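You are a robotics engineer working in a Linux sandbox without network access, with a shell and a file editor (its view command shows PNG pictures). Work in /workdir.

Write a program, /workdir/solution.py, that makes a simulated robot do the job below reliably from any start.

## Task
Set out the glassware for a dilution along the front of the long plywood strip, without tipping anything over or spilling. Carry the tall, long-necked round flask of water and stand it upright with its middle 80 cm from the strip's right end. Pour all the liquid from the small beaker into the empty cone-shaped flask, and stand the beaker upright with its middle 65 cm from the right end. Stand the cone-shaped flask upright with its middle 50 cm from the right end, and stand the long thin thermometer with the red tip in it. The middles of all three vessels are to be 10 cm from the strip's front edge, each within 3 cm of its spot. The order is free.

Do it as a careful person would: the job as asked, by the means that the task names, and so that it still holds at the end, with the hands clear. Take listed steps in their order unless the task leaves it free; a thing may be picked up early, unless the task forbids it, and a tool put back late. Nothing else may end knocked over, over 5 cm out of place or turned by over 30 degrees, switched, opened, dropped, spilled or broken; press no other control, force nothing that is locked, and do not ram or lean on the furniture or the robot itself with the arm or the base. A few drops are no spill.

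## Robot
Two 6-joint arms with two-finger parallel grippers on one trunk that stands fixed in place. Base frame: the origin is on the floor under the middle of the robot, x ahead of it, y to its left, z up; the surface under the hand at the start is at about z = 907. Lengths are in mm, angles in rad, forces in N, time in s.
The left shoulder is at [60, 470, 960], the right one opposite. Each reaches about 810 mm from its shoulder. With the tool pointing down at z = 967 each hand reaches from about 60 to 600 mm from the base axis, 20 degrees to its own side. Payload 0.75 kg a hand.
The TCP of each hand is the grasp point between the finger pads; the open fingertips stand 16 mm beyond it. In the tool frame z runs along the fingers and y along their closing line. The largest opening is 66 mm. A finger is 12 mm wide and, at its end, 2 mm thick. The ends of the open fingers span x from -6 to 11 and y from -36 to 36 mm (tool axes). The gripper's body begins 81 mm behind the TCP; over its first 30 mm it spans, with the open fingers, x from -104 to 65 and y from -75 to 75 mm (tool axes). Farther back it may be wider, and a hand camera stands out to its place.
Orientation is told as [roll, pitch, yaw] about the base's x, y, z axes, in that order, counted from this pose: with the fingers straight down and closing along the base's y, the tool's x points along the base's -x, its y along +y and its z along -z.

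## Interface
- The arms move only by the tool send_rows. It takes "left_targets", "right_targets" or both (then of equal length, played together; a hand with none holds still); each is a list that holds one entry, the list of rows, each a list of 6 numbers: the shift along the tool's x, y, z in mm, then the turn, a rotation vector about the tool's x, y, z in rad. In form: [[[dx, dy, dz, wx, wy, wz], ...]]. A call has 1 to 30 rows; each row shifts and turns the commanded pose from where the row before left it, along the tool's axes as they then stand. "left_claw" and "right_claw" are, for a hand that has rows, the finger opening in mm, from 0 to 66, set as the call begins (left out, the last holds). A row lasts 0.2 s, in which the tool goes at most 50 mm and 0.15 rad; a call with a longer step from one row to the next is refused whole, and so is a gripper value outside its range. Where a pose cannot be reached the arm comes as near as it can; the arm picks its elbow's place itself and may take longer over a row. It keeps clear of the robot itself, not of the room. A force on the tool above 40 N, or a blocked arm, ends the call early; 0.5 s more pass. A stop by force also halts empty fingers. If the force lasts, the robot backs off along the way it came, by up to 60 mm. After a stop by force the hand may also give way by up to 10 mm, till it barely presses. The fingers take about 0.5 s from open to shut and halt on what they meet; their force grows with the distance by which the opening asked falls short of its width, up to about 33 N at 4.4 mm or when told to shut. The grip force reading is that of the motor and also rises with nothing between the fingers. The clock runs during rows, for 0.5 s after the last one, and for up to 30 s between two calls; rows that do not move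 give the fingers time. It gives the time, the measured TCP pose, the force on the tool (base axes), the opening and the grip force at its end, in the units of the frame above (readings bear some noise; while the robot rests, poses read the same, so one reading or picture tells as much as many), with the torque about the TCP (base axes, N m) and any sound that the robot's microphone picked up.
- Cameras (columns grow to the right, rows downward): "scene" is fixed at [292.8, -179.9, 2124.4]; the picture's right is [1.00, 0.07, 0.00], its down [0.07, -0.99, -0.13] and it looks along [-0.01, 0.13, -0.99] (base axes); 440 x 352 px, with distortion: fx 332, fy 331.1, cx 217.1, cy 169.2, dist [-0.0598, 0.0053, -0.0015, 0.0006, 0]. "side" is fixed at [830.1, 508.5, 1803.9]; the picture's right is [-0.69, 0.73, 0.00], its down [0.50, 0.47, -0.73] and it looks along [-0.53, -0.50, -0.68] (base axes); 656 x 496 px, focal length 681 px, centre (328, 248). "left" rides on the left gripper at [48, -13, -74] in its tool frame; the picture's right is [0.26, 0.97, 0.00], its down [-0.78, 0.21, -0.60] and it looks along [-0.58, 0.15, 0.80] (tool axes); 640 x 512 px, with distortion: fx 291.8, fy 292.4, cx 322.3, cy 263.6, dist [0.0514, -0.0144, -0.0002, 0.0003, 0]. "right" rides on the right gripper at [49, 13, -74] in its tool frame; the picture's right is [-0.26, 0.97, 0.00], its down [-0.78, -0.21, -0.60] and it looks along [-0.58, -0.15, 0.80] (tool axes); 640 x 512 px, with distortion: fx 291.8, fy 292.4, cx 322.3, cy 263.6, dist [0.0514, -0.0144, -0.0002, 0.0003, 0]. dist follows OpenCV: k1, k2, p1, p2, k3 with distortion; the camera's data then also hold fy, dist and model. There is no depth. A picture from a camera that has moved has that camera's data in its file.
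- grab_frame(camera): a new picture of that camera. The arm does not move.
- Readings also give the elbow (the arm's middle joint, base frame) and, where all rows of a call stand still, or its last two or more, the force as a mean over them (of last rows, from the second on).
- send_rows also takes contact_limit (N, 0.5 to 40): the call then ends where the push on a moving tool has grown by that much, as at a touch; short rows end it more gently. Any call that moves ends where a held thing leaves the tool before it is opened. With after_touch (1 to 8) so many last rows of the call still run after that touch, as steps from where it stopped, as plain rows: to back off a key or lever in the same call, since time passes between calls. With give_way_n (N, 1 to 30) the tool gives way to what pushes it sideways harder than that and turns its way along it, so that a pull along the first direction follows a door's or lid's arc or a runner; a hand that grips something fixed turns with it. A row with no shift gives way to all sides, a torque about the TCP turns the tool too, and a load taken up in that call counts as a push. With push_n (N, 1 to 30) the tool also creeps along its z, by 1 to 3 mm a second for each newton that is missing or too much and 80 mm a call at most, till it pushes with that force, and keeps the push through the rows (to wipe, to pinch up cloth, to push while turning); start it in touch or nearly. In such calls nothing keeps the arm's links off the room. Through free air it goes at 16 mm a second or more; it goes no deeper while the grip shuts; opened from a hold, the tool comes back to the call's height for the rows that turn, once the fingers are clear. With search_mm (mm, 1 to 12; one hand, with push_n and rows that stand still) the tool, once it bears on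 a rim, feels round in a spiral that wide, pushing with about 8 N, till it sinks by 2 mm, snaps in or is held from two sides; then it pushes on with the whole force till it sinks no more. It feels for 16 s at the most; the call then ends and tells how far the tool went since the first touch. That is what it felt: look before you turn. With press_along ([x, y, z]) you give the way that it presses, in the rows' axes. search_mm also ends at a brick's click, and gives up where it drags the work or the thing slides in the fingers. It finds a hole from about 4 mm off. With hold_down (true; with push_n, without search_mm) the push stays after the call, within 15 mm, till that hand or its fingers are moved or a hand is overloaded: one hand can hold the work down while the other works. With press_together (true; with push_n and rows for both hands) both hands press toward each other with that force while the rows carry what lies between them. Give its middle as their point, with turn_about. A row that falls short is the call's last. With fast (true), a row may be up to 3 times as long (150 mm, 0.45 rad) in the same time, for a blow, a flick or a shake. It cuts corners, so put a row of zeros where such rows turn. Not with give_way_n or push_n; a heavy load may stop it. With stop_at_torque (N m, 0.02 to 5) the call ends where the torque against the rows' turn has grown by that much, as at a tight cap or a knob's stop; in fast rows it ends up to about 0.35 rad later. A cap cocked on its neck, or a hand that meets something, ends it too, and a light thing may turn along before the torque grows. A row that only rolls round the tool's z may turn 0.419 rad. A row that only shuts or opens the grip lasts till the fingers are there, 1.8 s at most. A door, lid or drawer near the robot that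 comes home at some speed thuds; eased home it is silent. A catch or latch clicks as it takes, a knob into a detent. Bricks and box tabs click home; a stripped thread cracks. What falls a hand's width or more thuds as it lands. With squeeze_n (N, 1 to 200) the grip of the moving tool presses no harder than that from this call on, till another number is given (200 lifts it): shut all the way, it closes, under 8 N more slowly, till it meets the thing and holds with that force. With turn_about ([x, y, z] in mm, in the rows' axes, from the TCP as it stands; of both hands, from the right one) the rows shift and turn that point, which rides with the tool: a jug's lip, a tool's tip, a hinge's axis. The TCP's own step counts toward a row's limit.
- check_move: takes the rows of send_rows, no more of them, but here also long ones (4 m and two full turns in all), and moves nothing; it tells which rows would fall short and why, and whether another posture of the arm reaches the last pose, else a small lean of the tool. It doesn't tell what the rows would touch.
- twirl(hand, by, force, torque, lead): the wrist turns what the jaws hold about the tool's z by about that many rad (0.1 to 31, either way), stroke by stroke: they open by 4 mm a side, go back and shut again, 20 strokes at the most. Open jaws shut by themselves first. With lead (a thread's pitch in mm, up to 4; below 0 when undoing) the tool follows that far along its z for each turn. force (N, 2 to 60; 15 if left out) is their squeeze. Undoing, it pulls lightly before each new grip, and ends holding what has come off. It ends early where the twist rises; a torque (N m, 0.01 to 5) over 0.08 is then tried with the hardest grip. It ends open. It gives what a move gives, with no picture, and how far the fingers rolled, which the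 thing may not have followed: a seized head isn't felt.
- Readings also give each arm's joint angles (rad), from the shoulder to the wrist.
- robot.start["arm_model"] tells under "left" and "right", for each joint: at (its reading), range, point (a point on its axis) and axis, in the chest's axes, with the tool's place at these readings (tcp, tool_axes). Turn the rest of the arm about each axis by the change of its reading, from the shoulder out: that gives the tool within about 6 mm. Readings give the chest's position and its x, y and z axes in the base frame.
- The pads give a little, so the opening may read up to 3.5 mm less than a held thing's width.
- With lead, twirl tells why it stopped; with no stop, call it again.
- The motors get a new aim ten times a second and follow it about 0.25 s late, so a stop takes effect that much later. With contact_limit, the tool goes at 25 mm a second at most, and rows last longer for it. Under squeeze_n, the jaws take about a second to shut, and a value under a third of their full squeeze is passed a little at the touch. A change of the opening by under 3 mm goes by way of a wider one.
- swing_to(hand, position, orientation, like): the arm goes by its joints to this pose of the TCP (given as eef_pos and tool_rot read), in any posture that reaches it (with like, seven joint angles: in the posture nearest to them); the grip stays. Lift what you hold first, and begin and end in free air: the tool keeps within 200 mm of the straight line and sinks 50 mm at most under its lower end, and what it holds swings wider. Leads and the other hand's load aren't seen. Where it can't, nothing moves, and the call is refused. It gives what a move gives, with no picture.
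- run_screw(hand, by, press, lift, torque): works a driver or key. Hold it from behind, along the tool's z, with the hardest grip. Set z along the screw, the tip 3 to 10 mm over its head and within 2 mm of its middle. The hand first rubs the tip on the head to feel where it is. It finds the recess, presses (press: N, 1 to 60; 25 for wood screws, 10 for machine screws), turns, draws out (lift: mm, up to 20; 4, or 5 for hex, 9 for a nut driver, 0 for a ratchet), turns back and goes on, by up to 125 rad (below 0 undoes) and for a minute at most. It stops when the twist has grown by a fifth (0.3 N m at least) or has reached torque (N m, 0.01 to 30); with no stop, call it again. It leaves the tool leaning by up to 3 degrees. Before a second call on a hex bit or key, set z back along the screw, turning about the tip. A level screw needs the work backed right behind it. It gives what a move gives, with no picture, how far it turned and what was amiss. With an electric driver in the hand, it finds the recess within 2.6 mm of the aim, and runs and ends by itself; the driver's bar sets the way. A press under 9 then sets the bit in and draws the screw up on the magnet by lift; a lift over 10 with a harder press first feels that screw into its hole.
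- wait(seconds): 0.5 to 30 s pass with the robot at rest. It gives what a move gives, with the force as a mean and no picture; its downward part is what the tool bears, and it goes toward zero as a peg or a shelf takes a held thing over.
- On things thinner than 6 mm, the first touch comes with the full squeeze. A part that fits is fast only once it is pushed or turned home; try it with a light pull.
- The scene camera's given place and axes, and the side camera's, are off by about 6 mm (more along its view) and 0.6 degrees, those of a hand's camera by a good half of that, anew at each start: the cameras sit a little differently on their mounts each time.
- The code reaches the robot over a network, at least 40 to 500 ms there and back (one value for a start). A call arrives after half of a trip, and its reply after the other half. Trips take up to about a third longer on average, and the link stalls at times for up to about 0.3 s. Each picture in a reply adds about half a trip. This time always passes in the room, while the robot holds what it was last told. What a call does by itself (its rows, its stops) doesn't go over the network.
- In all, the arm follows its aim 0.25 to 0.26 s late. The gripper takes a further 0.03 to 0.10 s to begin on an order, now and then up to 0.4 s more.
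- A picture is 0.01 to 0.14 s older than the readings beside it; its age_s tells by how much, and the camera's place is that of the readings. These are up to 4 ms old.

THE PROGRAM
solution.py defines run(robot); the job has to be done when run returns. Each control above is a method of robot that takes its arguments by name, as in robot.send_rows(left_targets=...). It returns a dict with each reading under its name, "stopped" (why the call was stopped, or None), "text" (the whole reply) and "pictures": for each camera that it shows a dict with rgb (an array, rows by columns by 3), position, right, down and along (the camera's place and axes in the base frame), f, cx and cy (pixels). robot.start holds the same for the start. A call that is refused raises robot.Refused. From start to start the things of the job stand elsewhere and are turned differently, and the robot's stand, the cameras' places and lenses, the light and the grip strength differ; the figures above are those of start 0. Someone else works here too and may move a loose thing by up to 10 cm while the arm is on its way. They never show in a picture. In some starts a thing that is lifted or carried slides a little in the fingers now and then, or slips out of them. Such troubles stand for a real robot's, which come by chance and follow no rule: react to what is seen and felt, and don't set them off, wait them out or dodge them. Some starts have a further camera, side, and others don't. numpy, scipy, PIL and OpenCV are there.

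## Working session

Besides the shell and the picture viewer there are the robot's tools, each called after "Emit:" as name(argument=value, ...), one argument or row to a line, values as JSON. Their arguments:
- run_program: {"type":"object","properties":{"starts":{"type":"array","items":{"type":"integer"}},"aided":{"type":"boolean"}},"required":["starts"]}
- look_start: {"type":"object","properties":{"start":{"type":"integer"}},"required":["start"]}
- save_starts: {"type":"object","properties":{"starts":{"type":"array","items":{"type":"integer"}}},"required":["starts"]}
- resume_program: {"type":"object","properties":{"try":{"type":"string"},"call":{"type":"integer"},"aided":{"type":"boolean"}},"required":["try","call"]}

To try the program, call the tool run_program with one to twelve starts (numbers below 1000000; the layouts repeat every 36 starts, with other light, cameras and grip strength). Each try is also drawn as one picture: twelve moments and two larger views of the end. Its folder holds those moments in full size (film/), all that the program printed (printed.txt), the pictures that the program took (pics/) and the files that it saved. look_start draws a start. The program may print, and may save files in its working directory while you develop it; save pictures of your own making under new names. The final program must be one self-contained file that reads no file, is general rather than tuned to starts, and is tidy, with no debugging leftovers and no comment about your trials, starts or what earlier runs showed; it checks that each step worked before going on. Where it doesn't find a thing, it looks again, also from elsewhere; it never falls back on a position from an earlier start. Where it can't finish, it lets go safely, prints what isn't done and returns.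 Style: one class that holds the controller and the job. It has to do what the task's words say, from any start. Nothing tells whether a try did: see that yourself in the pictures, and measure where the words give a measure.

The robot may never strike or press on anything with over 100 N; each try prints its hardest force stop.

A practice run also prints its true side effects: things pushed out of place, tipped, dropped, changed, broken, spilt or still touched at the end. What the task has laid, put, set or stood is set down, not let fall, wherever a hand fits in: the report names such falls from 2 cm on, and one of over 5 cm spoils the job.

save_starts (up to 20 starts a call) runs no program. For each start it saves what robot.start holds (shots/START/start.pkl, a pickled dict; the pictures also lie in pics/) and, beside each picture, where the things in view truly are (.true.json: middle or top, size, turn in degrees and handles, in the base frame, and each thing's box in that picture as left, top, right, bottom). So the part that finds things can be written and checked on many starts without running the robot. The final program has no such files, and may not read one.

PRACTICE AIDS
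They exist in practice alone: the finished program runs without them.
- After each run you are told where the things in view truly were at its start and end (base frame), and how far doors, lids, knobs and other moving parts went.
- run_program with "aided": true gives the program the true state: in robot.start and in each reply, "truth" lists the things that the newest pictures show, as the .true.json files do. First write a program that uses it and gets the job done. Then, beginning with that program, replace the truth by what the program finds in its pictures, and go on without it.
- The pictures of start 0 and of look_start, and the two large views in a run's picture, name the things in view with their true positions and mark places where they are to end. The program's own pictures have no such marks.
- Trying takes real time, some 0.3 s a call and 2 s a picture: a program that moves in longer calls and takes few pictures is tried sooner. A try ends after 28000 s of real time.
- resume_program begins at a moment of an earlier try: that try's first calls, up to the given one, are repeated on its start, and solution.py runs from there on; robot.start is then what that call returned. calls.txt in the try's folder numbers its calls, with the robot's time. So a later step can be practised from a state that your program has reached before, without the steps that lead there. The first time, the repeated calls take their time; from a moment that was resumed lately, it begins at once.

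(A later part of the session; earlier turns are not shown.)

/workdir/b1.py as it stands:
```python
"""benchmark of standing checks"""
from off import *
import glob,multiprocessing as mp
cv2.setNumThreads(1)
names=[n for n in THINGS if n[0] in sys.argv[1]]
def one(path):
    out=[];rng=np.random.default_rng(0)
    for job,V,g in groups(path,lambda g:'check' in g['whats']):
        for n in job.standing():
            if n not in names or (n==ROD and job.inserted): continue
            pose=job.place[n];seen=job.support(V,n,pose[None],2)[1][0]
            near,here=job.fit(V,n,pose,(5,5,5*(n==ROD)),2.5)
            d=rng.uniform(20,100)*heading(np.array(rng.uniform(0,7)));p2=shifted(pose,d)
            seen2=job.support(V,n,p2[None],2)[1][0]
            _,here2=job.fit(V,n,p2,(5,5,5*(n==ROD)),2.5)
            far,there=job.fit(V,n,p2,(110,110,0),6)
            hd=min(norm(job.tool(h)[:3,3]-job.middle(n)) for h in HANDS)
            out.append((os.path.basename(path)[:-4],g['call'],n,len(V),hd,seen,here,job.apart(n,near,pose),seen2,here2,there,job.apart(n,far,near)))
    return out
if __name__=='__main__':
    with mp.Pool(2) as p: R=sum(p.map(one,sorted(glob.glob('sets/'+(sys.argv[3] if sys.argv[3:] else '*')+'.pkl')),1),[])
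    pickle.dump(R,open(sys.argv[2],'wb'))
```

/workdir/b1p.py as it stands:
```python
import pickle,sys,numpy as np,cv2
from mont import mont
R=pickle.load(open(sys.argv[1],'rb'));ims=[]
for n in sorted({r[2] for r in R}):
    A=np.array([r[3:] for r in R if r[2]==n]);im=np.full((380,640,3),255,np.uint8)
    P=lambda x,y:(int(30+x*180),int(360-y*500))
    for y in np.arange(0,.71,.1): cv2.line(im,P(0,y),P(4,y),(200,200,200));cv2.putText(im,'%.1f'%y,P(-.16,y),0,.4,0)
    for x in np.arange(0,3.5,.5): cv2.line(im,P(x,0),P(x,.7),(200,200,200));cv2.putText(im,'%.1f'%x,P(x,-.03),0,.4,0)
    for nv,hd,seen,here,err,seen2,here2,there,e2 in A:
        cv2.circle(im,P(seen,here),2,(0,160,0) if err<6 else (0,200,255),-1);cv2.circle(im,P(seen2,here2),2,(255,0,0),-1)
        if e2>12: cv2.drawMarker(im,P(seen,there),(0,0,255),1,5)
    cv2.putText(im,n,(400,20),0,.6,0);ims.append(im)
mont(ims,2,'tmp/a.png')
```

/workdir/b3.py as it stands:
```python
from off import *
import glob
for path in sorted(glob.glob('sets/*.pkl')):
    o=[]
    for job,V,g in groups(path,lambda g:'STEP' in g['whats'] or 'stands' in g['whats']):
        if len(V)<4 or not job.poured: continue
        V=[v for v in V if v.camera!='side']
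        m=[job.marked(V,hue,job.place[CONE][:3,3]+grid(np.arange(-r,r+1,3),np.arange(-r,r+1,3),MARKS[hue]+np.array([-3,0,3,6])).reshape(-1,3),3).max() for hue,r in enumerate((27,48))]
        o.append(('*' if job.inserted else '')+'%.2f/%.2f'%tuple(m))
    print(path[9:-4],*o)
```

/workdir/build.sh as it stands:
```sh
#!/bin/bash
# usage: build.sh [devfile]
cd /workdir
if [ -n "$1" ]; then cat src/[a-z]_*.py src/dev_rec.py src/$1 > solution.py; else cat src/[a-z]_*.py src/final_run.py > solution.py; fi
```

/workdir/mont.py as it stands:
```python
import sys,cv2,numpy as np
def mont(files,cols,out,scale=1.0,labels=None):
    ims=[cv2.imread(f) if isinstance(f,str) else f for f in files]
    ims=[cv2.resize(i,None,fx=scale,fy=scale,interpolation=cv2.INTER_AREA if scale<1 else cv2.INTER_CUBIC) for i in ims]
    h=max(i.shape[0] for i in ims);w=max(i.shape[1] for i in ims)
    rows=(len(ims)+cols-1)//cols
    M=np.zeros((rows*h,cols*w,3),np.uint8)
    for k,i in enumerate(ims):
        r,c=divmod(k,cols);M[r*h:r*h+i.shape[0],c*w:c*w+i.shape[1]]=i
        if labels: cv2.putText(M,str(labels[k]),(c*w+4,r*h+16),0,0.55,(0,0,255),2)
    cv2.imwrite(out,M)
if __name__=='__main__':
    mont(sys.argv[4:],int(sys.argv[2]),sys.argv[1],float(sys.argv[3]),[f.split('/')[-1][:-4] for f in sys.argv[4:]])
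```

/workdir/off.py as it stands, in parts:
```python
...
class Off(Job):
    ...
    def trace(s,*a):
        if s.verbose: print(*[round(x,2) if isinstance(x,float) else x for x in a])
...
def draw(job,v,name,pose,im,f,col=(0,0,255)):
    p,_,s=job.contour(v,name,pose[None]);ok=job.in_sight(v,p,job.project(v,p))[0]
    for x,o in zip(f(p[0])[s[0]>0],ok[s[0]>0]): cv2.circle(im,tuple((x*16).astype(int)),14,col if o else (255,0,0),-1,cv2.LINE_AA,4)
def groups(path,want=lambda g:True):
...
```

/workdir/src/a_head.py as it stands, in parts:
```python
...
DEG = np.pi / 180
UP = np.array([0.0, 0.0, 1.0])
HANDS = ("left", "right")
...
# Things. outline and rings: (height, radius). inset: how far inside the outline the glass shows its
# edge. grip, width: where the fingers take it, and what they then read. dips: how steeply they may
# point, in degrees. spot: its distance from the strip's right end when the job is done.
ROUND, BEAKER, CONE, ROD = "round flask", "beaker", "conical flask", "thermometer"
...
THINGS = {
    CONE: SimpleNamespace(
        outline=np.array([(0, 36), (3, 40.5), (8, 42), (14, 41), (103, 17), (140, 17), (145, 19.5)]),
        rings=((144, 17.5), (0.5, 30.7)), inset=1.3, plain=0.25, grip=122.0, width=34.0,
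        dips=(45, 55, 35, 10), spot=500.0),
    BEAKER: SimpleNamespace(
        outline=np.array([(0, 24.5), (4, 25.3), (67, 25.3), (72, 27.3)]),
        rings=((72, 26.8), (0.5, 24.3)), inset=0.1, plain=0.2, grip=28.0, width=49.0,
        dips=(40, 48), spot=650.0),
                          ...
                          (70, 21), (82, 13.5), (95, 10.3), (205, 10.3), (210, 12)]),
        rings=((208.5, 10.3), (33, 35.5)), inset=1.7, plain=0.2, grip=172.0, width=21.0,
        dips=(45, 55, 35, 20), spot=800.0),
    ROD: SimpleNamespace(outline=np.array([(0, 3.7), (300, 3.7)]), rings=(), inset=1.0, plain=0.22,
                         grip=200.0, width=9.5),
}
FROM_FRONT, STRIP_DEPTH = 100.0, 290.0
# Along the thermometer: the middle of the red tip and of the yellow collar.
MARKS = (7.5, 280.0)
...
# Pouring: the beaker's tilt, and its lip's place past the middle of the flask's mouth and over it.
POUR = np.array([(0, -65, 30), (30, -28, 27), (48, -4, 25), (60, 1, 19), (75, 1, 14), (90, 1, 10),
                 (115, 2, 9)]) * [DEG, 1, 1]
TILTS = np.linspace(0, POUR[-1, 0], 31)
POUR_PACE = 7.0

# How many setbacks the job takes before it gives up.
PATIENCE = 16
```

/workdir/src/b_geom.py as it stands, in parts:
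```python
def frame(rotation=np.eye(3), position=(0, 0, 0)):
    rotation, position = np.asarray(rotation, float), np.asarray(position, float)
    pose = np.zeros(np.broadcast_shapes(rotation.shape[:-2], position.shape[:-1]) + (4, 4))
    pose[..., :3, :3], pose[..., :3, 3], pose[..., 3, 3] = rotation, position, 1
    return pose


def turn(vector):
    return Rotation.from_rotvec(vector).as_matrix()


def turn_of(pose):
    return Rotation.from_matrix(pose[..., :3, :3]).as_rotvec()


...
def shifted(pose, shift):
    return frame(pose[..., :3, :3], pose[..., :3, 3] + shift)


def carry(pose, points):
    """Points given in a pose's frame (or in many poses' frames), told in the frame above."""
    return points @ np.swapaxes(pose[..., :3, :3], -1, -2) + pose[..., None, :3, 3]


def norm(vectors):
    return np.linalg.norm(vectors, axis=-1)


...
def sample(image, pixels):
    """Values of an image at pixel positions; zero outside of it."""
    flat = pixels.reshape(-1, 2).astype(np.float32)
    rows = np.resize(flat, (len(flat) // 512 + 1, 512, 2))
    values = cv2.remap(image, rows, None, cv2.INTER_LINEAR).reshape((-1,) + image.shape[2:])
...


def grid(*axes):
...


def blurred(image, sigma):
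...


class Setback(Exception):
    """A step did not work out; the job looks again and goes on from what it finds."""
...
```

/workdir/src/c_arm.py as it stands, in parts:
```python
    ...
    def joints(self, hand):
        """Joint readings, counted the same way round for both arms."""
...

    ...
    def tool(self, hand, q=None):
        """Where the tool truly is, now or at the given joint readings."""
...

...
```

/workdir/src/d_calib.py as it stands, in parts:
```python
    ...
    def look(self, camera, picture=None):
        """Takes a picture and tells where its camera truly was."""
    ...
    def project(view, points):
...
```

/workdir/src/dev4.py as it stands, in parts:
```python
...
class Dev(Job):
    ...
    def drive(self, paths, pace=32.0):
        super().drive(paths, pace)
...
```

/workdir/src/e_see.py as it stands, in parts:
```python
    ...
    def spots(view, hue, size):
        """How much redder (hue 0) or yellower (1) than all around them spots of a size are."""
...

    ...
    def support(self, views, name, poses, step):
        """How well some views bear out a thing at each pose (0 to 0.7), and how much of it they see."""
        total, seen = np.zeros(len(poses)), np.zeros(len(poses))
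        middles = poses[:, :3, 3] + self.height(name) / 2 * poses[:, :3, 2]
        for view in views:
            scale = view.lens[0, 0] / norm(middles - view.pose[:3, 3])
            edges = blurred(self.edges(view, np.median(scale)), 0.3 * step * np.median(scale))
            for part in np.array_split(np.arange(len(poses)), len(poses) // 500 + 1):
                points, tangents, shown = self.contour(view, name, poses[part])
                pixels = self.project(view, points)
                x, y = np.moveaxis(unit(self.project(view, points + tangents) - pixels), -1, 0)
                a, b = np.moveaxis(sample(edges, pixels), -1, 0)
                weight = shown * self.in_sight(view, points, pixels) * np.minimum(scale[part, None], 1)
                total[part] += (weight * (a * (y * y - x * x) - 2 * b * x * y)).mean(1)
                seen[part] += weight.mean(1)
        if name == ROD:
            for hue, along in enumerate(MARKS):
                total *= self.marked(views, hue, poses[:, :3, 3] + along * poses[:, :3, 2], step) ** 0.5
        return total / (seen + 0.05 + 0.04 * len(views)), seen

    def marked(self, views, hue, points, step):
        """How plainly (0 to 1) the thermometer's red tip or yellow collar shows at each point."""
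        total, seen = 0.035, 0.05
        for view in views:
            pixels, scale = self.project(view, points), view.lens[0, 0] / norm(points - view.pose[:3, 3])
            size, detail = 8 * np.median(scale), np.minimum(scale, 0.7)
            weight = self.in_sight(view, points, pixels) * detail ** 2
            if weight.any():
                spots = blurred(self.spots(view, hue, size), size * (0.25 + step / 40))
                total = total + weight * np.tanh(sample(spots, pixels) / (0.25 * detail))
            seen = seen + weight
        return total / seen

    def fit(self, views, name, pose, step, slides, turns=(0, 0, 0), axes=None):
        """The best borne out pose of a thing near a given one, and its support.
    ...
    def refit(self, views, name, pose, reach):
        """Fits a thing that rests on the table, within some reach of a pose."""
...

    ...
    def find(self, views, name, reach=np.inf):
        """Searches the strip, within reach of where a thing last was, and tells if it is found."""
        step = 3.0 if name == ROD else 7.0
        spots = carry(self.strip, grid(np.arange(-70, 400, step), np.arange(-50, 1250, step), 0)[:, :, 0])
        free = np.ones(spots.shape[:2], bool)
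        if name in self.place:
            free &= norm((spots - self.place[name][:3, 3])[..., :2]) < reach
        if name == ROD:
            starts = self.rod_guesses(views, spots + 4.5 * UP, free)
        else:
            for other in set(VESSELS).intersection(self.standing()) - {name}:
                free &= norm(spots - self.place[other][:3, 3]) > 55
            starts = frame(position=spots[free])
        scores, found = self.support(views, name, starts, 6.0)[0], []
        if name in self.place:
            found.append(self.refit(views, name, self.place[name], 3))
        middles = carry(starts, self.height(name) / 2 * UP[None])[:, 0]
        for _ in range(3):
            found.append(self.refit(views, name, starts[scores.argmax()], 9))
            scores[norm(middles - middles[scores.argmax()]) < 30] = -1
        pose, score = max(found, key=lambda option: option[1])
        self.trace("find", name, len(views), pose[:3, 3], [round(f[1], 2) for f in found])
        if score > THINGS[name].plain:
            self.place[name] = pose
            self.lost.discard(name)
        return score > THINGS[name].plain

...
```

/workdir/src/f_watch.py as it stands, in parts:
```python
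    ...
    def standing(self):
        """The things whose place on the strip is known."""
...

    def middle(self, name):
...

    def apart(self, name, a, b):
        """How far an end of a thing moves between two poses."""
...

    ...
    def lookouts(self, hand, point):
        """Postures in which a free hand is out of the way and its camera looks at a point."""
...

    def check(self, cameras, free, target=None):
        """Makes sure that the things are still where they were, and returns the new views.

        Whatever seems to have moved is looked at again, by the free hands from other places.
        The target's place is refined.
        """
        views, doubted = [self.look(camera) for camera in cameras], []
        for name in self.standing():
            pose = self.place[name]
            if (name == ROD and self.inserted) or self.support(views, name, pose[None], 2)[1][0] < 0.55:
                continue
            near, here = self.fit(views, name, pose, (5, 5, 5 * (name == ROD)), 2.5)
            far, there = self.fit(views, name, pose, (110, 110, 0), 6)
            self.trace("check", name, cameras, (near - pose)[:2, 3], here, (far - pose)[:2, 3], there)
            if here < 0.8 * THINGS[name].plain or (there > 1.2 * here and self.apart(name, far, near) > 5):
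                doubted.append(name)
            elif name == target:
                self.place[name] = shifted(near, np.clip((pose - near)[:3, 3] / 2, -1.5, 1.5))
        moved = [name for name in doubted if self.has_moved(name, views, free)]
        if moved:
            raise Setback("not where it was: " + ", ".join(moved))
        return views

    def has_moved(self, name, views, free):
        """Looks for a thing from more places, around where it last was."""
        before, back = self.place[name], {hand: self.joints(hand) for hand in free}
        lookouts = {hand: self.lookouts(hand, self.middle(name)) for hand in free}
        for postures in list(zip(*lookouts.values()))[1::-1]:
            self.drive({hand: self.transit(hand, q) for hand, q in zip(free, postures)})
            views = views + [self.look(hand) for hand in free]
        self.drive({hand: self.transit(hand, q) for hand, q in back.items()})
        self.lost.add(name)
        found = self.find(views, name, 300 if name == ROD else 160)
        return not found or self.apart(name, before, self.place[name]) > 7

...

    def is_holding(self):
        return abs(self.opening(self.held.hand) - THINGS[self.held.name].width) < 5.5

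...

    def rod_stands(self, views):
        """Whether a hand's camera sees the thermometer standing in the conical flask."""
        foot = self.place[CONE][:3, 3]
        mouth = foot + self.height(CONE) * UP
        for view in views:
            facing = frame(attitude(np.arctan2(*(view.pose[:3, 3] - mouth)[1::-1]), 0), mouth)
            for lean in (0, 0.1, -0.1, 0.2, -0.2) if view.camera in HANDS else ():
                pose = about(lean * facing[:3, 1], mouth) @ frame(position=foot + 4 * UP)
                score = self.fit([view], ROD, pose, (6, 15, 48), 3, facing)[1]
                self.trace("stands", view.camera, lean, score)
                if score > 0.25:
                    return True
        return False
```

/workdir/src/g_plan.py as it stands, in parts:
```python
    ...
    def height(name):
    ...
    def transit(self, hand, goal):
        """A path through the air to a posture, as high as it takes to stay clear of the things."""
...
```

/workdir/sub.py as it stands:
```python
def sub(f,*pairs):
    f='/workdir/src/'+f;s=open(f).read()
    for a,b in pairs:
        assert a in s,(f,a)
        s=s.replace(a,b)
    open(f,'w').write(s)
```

View /workdir/tmp/a.png

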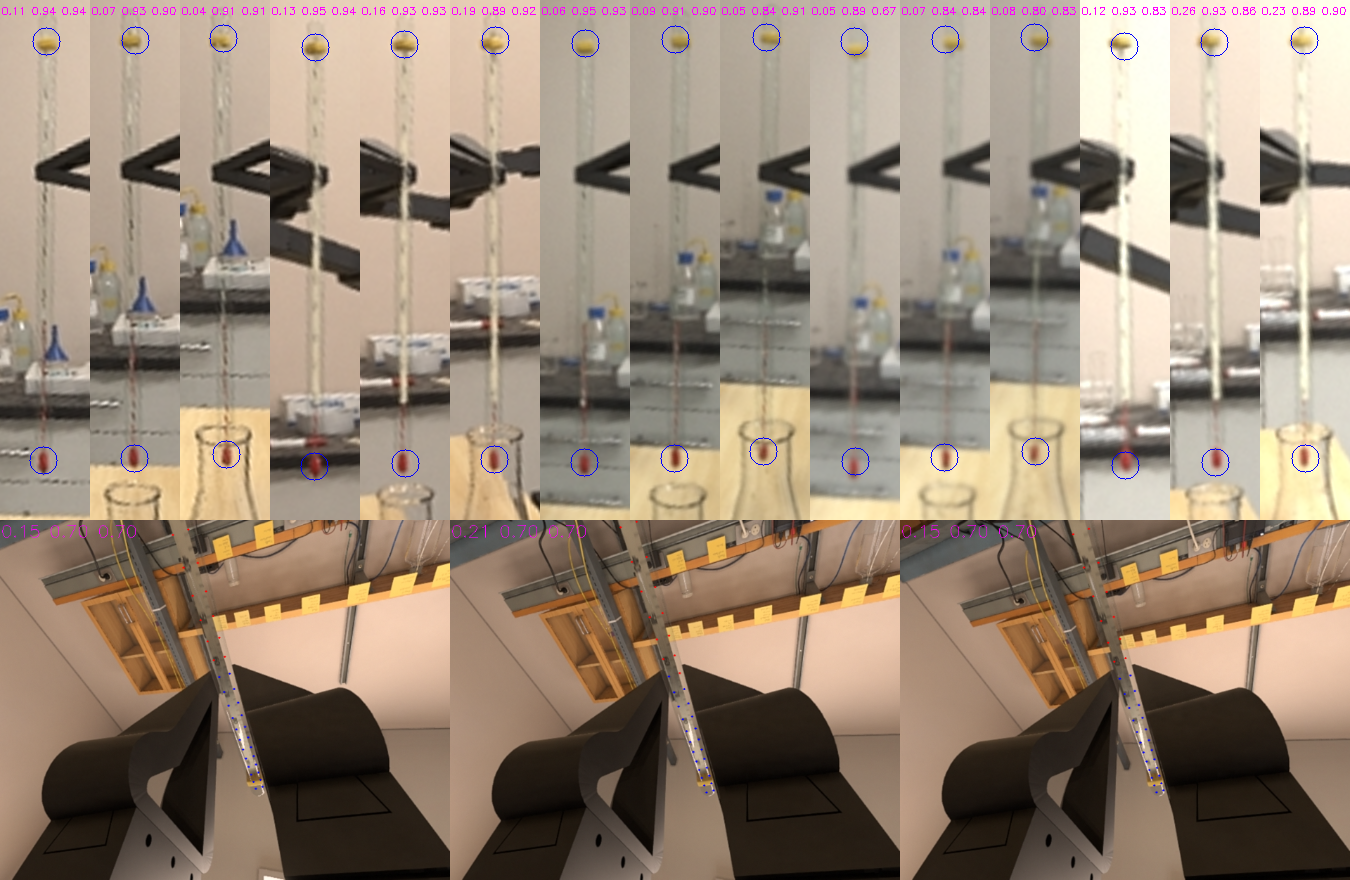

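```bash
cd /workdir && python3 - <<'E'
from sub import sub
sub('e_see.py',('''        if name == ROD:
            for hue''','''        if name == ROD:
            total = 0.7 * total + 0.17 * seen
            for hue'''),("total, seen = 0.035, 0.05","total, seen = 0.025, 0.05"),
('''                spots = blurred(self.spots(view, hue, size), size * (0.25 + step / 40))
                total = total + weight * np.tanh(sample(spots, pixels) / (0.25 * detail))
''','''                spots = sample(blurred(self.spots(view, hue, size), size * (0.25 + step / 40)), pixels)
                total = total + weight * spots ** 2 / (spots ** 2 + (0.14 * detail) ** 2)
'''))
s=open('b1.py').read()
s=s.replace("job.fit(V,n,pose,(5,5,5*(n==ROD)),2.5)","job.refit(V,n,pose,3)").replace("job.fit(V,n,p2,(5,5,5*(n==ROD)),2.5)","job.refit(V,n,p2,3)").replace("job.fit(V,n,p2,(110,110,0),6)","job.refit(V,n,p2,108)").replace("        for n in job.standing():","        if os.environ.get('NOSIDE'): V=[v for v in V if v.camera!='side']\n        for n in job.standing():")
open('b1.py','w').write(s)
E
./build.sh; cat > t12.py <<'E'
from off import *
ims=[]
for r,c in (('011_start8',147),('011_start13',120),('011_start4',151),('011_start6',140)):
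  for job,V,g in groups(f'sets/{r}.pkl',lambda g:g['call']>=c-8 and 'check' in g['whats']):
    if not job.held: 
        if norm(job.tool('left')[:3,3]-job.middle(ROUND))>150: continue
    pose=job.tool('left')@job.held.hold if job.held else job.place[ROUND]
    for v in V:
      if v.camera=='left':
        im=v.rgb[...,::-1].copy();draw(job,v,ROUND,pose,im,lambda p:job.project(v,p));ims.append(im[:,150:490])
    if job.held: break
mont(ims[:8],4,'tmp/a.png')
E
python3 t12.py
```

```text
(no output)
```

View /workdir/tmp/a.png

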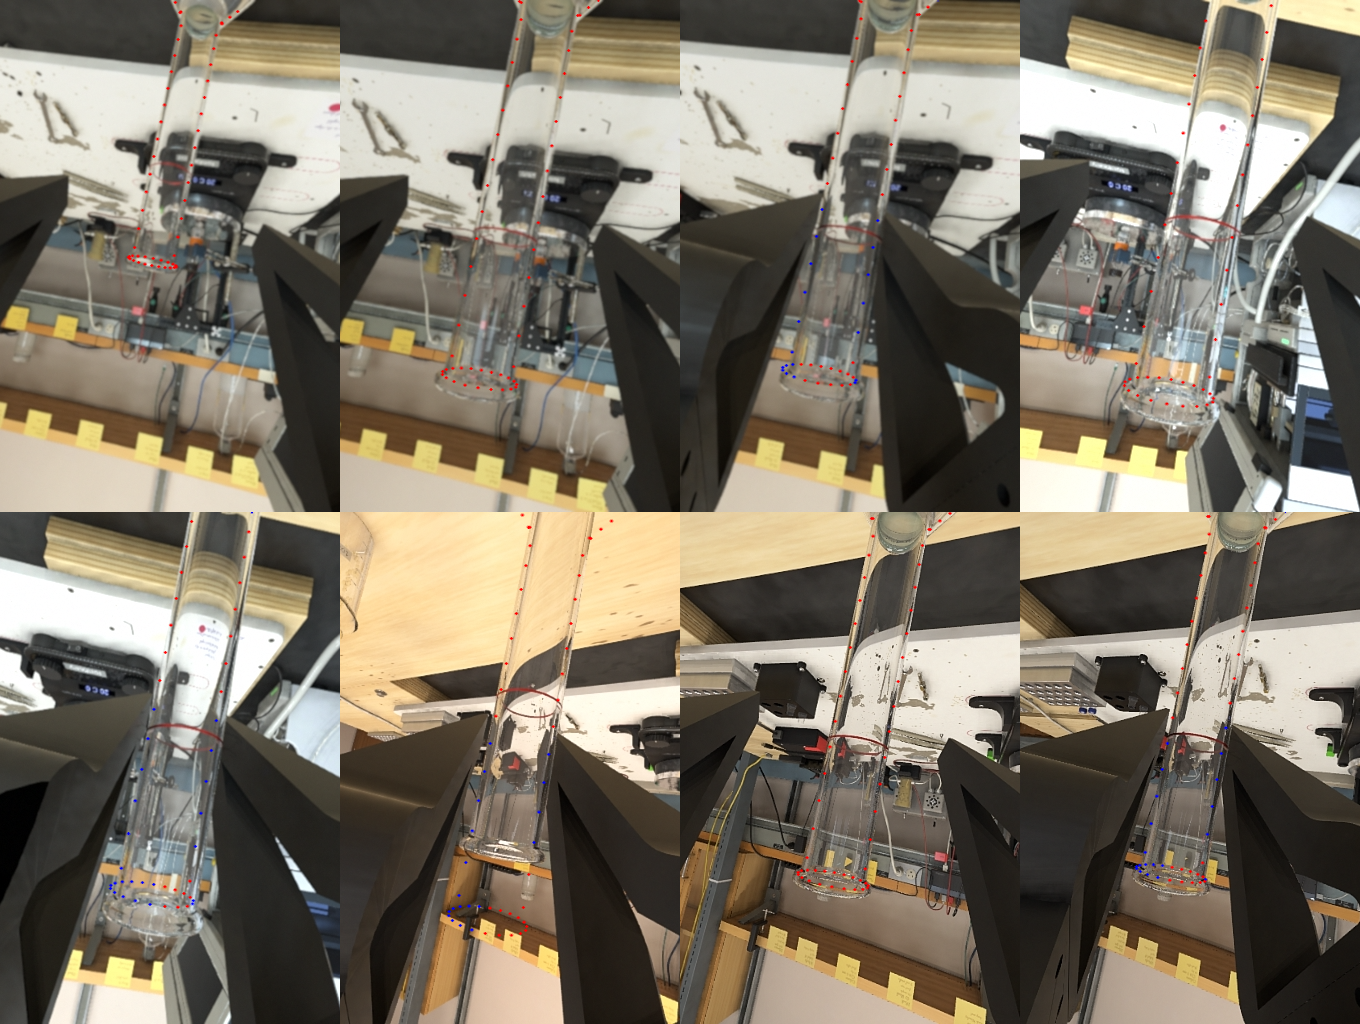

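```bash
cd /workdir && python3 - <<'E'
from sub import sub
sub('a_head.py',("inset=1.3, plain=0.25","inset=1.3, plain=0.28"),("inset=0.1, plain=0.2,","inset=0.1, plain=0.27,"),
("rings=((208.5, 10.3), (33, 35.5)), inset=1.7, plain=0.2,","rings=((209.5, 10.8), (33, 35.5)), inset=1.7, plain=0.23,"),("inset=1.0, plain=0.22","inset=1.0, plain=0.2"),
("(48, -4, 25), (60, 1, 19), (75, 1, 14), (90, 1, 10),\n                 (115, 2, 9)]","(48, -6, 25), (60, -2, 19), (75, -2.5, 14), (90, -2.5, 10),\n                 (115, 0, 10)]"),
("POUR_PACE = 7.0","POUR_PACE = 6.5"),
("# How many setbacks the job takes before it gives up.\nPATIENCE = 16","# How often the same setback may come, and how many stages the job may take, before it gives up.\nPATIENCE, STAGES = 6, 60"),
("# edge. grip, width:","# edge. plain: the support in pictures that it takes to find the thing at a new place; at its old place\n# DOUBT less will do. grip, width:"),
("FROM_FRONT, STRIP_DEPTH","DOUBT = 0.08\nFROM_FRONT, STRIP_DEPTH"))
sub('e_see.py',('''            found.append(self.refit(views, name, self.place[name], 3))
''','''            pose, score = self.refit(views, name, self.place[name], 3)
            found.append((pose, score + DOUBT))
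'''))
s=open('src/f_watch.py').read()
i=s.index("    def check(self");j=s.index("    def has_moved(")
s=s[:i]+'''    def check(self, cameras, free, *targets):
        """Makes sure that the things are still where they were, and returns the new views.

        Whatever seems to have moved is looked at again, by the free hands from other places.
        The targets' places are refined.
        """
        views, doubted = [self.look(camera) for camera in cameras], []
        for name in self.standing():
            pose, plain = self.place[name], THINGS[name].plain
            seen = self.support(views, name, pose[None], 2)[1][0]
            if (name == ROD and self.inserted) or seen < (0.3 if name in targets else 0.55):
                continue
            near, here = self.refit(views, name, pose, 3)
            far, there = self.refit(views, name, pose, 108)
            self.trace("check", name, cameras, (near - pose)[:2, 3], here, (far - pose)[:2, 3], there)
            if here + DOUBT < max(plain, there):
                doubted.append(name)
            elif name in targets:
                self.place[name] = shifted(near, np.clip((pose - near)[:3, 3] / 2, -1.5, 1.5))
        moved = [name for name in doubted if self.has_moved(name, views, free)]
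        if moved:
            raise Setback("not where it was: " + ", ".join(moved))
        return views

    def look_around(self, point, free):
        """Views of a point from the fixed cameras and from other places of the free hands."""
        back, views = {hand: self.joints(hand) for hand in free}, []
        for postures in list(zip(*(self.lookouts(hand, point) for hand in free)))[1::-1]:
            self.drive({hand: self.transit(hand, q) for hand, q in zip(free, postures)})
            views += [self.look(hand) for hand in free]
        views += [self.look(camera) for camera in self.cameras if camera not in HANDS]
        self.drive({hand: self.transit(hand, q) for hand, q in back.items()})
        return views

    def has_moved(self, name, views, free):
        """Looks for a thing from more places, around where it last was."""
        before, views = self.place[name], views + self.look_around(self.middle(name), free)
        self.lost.add(name)
        found = self.find(views, name, 300 if name == ROD else 160)
        return not found or self.apart(name, before, self.place[name]) > 10

    def check_hold(self, views):
        """Measures how the held thing sits in the fingers, and tells how far it has slid."""
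        held, name = self.held, self.held.name
        if not self.is_holding():
            raise Setback(f"the {name} has left the fingers")
        tool = self.tool(held.hand)
        pose = tool @ held.hold
        axes = frame(pose[:3, :3], tool[:3, 3])
        _, here = self.fit(views, name, pose, 1.5, (1, 1, 1), axes=axes)
        slid, there = self.fit(views, name, pose, 3, (0, 3, 45 if name == ROD else 27),
                               (0, self.height(name) / 4, 0), axes)
        slid, best = self.fit(views, name, slid, 3, (3, 0, 3), (3 * (name == ROUND), 3, 0), axes)
        self.trace("hold", name, (np.linalg.inv(pose) @ slid)[:3, 3].round(), (turn_of(np.linalg.inv(pose) @ slid) / DEG).round(), here, there, best)
        if best < THINGS[name].plain - DOUBT or (name in (CONE, ROUND) and there < 1.22 * here):
            return 0.0
        held.hold = np.linalg.inv(tool) @ slid
        return self.apart(name, slid, pose)

'''+s[s.index("    def is_holding"):]
i=s.index("    def rod_stands")
s=s[:i]+'''    def rod_stands(self, views):
        """Whether the thermometer's tip shows on the conical flask's floor and its collar over it."""
        marks = []
        for hue, reach in enumerate((27, 48)):
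            across = np.arange(-reach, reach + 1, 3)
            points = grid(across, across, MARKS[hue] + np.arange(-3, 7, 3)).reshape(-1, 3)
            marks.append(self.marked(views, hue, carry(self.place[CONE], points), 3).max())
        self.trace("stands", *marks)
        return np.prod(marks) > 0.32
'''
open('src/f_watch.py','w').write(s)
E
./build.sh; python3 b3.py; cat > b2.py <<'E'
"""benchmark of holds: real check_hold, with emulated slides"""
from off import *
import glob,multiprocessing as mp
cv2.setNumThreads(1)
def one(path):
    out=[];holds={};rng=np.random.default_rng(1)
    for job,V,g in groups(path,lambda g:'hold' in g['whats']):
        H=job.held;n=H.name
        if len({v.camera for v in V})<2: continue
        if 'noside' in sys.argv: V=[v for v in V if v.camera!='side']
        hold=holds.setdefault(H.grasp.tobytes(),H.hold)
        tool=job.tool(H.hand);pose=tool@hold;h=job.height(n)
        rel=lambda p:(np.linalg.inv(hold)@p@[0,0,h/2,1])[:3]-h/2*UP
        tr=(np.linalg.inv(pose)@[*g['mid'][n],1])[:3]-h/2*UP
        H.hold=hold;a=job.check_hold(V);e1=np.r_[rel(H.hold)-tr,turn_of(np.linalg.inv(hold)@H.hold)[1]/DEG]
        H.hold=frame(turn([0,rng.uniform(-10,10)*DEG,0]))@hold@frame(position=[0,0,rng.uniform(0,24)]);b=job.check_hold(V);e2=np.r_[rel(H.hold)-tr,turn_of(np.linalg.inv(hold)@H.hold)[1]/DEG]
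        out.append((os.path.basename(path)[9:-4],g['call'],n,len(V),tr,a,e1,b,e2))
    return out
if __name__=='__main__':
    with mp.Pool(2) as p: R=sum(p.map(one,sorted(glob.glob('sets/*.pkl')),1),[])
    for n in THINGS:
      for nv in (0,1):
        A=[r for r in R if r[2]==n and abs(r[4][2])<7 and (r[3]>2)==nv]
        if not A: continue
        print(n,nv,len(A),'apart',np.percentile([r[5] for r in A],[50,90,100]))
        for k in (6,8): E=np.array([r[k] for r in A]);print('   err',E.mean(0),E.std(0),np.abs(E).max(0))
      for r in R:
            if r[2]==n and abs(r[4][2])>=7: print('  ',r[0],r[1],r[3],r[4].round(),round(r[5]),r[6].round())
E
export OMP_NUM_THREADS=1 OPENBLAS_NUM_THREADS=1; python3 b2.py noside; NOSIDE=1 python3 b1.py cbrt tmp/b1.pkl; python3 b1p.py tmp/b1.pkl
```

```text
start1 0.15/0.34 0.14/0.22
start2 0.19/0.33 0.18/0.30 0.21/0.29 *0.72/0.90
start3 0.17/0.32 0.14/0.25 0.12/0.25 *0.67/0.91
start10 0.15/0.32 0.19/0.24 0.19/0.22 *0.60/0.90
start11
start12 0.14/0.32 0.21/0.20 0.16/0.25 *0.54/0.90
start13 0.15/0.28 0.17/0.24
start14 0.18/0.25 0.18/0.36 0.18/0.36
start15 0.14/0.29 0.17/0.30
start4 0.20/0.27 0.18/0.22 0.20/0.23 *0.53/0.91
start5 0.20/0.25 0.21/0.28 0.21/0.24 *0.56/0.89
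start6 0.23/0.12 0.23/0.30 0.19/0.31 *0.61/0.91
start7 0.17/0.25 0.20/0.25 0.18/0.24 *0.56/0.90
start8 0.16/0.19 0.14/0.28 0.12/0.31
start9 0.21/0.26 0.16/0.27
conical flask 0 13 apart [0. 0. 0.]
   err [-0.61 -0.31 -0.68  0.  ] [1.23 1.1  0.73 0.  ] [3.24 2.85 1.9  0.  ]
   err [ 1.6  -0.48  1.46 -2.25] [2.39 1.01 2.14 3.54] [6.48 2.85 6.62 7.55]
conical flask 1 15 apart [0. 0. 0.]
   err [-0.12 -0.38  0.26 -0.  ] [1.41 1.39 0.84 0.  ] [4.5  3.72 2.07 0.  ]
   err [ 2.26 -0.48  2.17 -2.58] [3.45 1.12 2.26 2.66] [8.88 2.67 9.73 5.78]
   14 119 3 [  7.   3. -19.] 19 [-5. -1.  1. -3.]
   14 124 3 [  8.   3. -20.] 21 [-6. -2.  1.  5.]
   7 163 3 [ -2.  -1. -19.] 20 [ 1.  0. -1. -1.]
beaker 0 16 apart [3.66 5.65 9.87]
   err [0.44 0.12 0.4  4.03] [0.8  1.07 1.01 1.83] [1.95 2.28 1.97 7.16]
   err [-0.05 -0.21  1.25  1.75] [3.48 1.55 3.23 5.21] [11.72  3.78 12.42 16.47]
beaker 1 70 apart [2.94 4.67 8.56]
   err [0.62 0.13 0.49 2.  ] [1.1  0.92 0.98 2.15] [4.48 2.52 3.8  9.55]
   err [0.6  0.03 0.94 1.51] [1.78 1.08 2.91 5.51] [ 9.9   2.52 23.48 40.74]
   15 427 3 [ -2.  -1. -20.] 21 [ 0.  1. -1. -0.]
   15 459 3 [ -2.  -2. -19.] 20 [ 0.  1. -0. -7.]
   15 464 3 [ -2.  -1. -20.] 21 [ 2.  0.  0. -7.]
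round flask 0 14 apart [0. 0. 0.]
   err [ 1.25 -0.18 -0.65  0.  ] [1.45 0.45 0.42 0.  ] [4.86 1.05 1.16 0.  ]
   err [0.58 0.7  1.62 0.02] [2.04 0.47 1.85 2.22] [5.23 1.38 6.83 5.01]
round flask 1 17 apart [0. 0. 0.]
   err [ 1.46  0.21 -0.47 -0.  ] [1.92 0.58 0.88 0.  ] [5.56 1.41 2.39 0.  ]
   err [ 0.64  0.36  4.27 -0.3 ] [2.79 0.73 4.2  3.19] [ 8.27  2.   13.22  5.93]
   3 147 3 [  4.   7. -21.] 19 [ 2. -1.  9. -3.]
   3 152 3 [  4.   6. -21.] 23 [ 2. -2.  3. -4.]
   3 157 3 [  5.   6. -20.] 22 [ 1. -1.  3. -4.]
   10 352 3 [ -1.   6. -22.] 23 [6. 1. 1. 2.]
   14 156 3 [  1.   4. -19.] 19 [ 2. -1.  2. -2.]
   14 161 3 [ -1.   3. -20.] 20 [ 4.  1.  2. -2.]
   4 146 2 [ -4.  -1. -20.] 15 [3. 3. 5. 1.]
   4 151 3 [ -2.  -1. -19.] 15 [ 4.  2.  5. -1.]
thermometer 1 24 apart [4.07 4.9  7.1 ]
   err [1.7  0.2  1.09 0.2 ] [1.67 0.96 1.72 0.49] [5.29 2.63 5.9  1.43]
   err [1.63 0.2  1.23 0.24] [1.48 0.94 1.68 0.55] [4.75 2.63 4.95 1.08]
```

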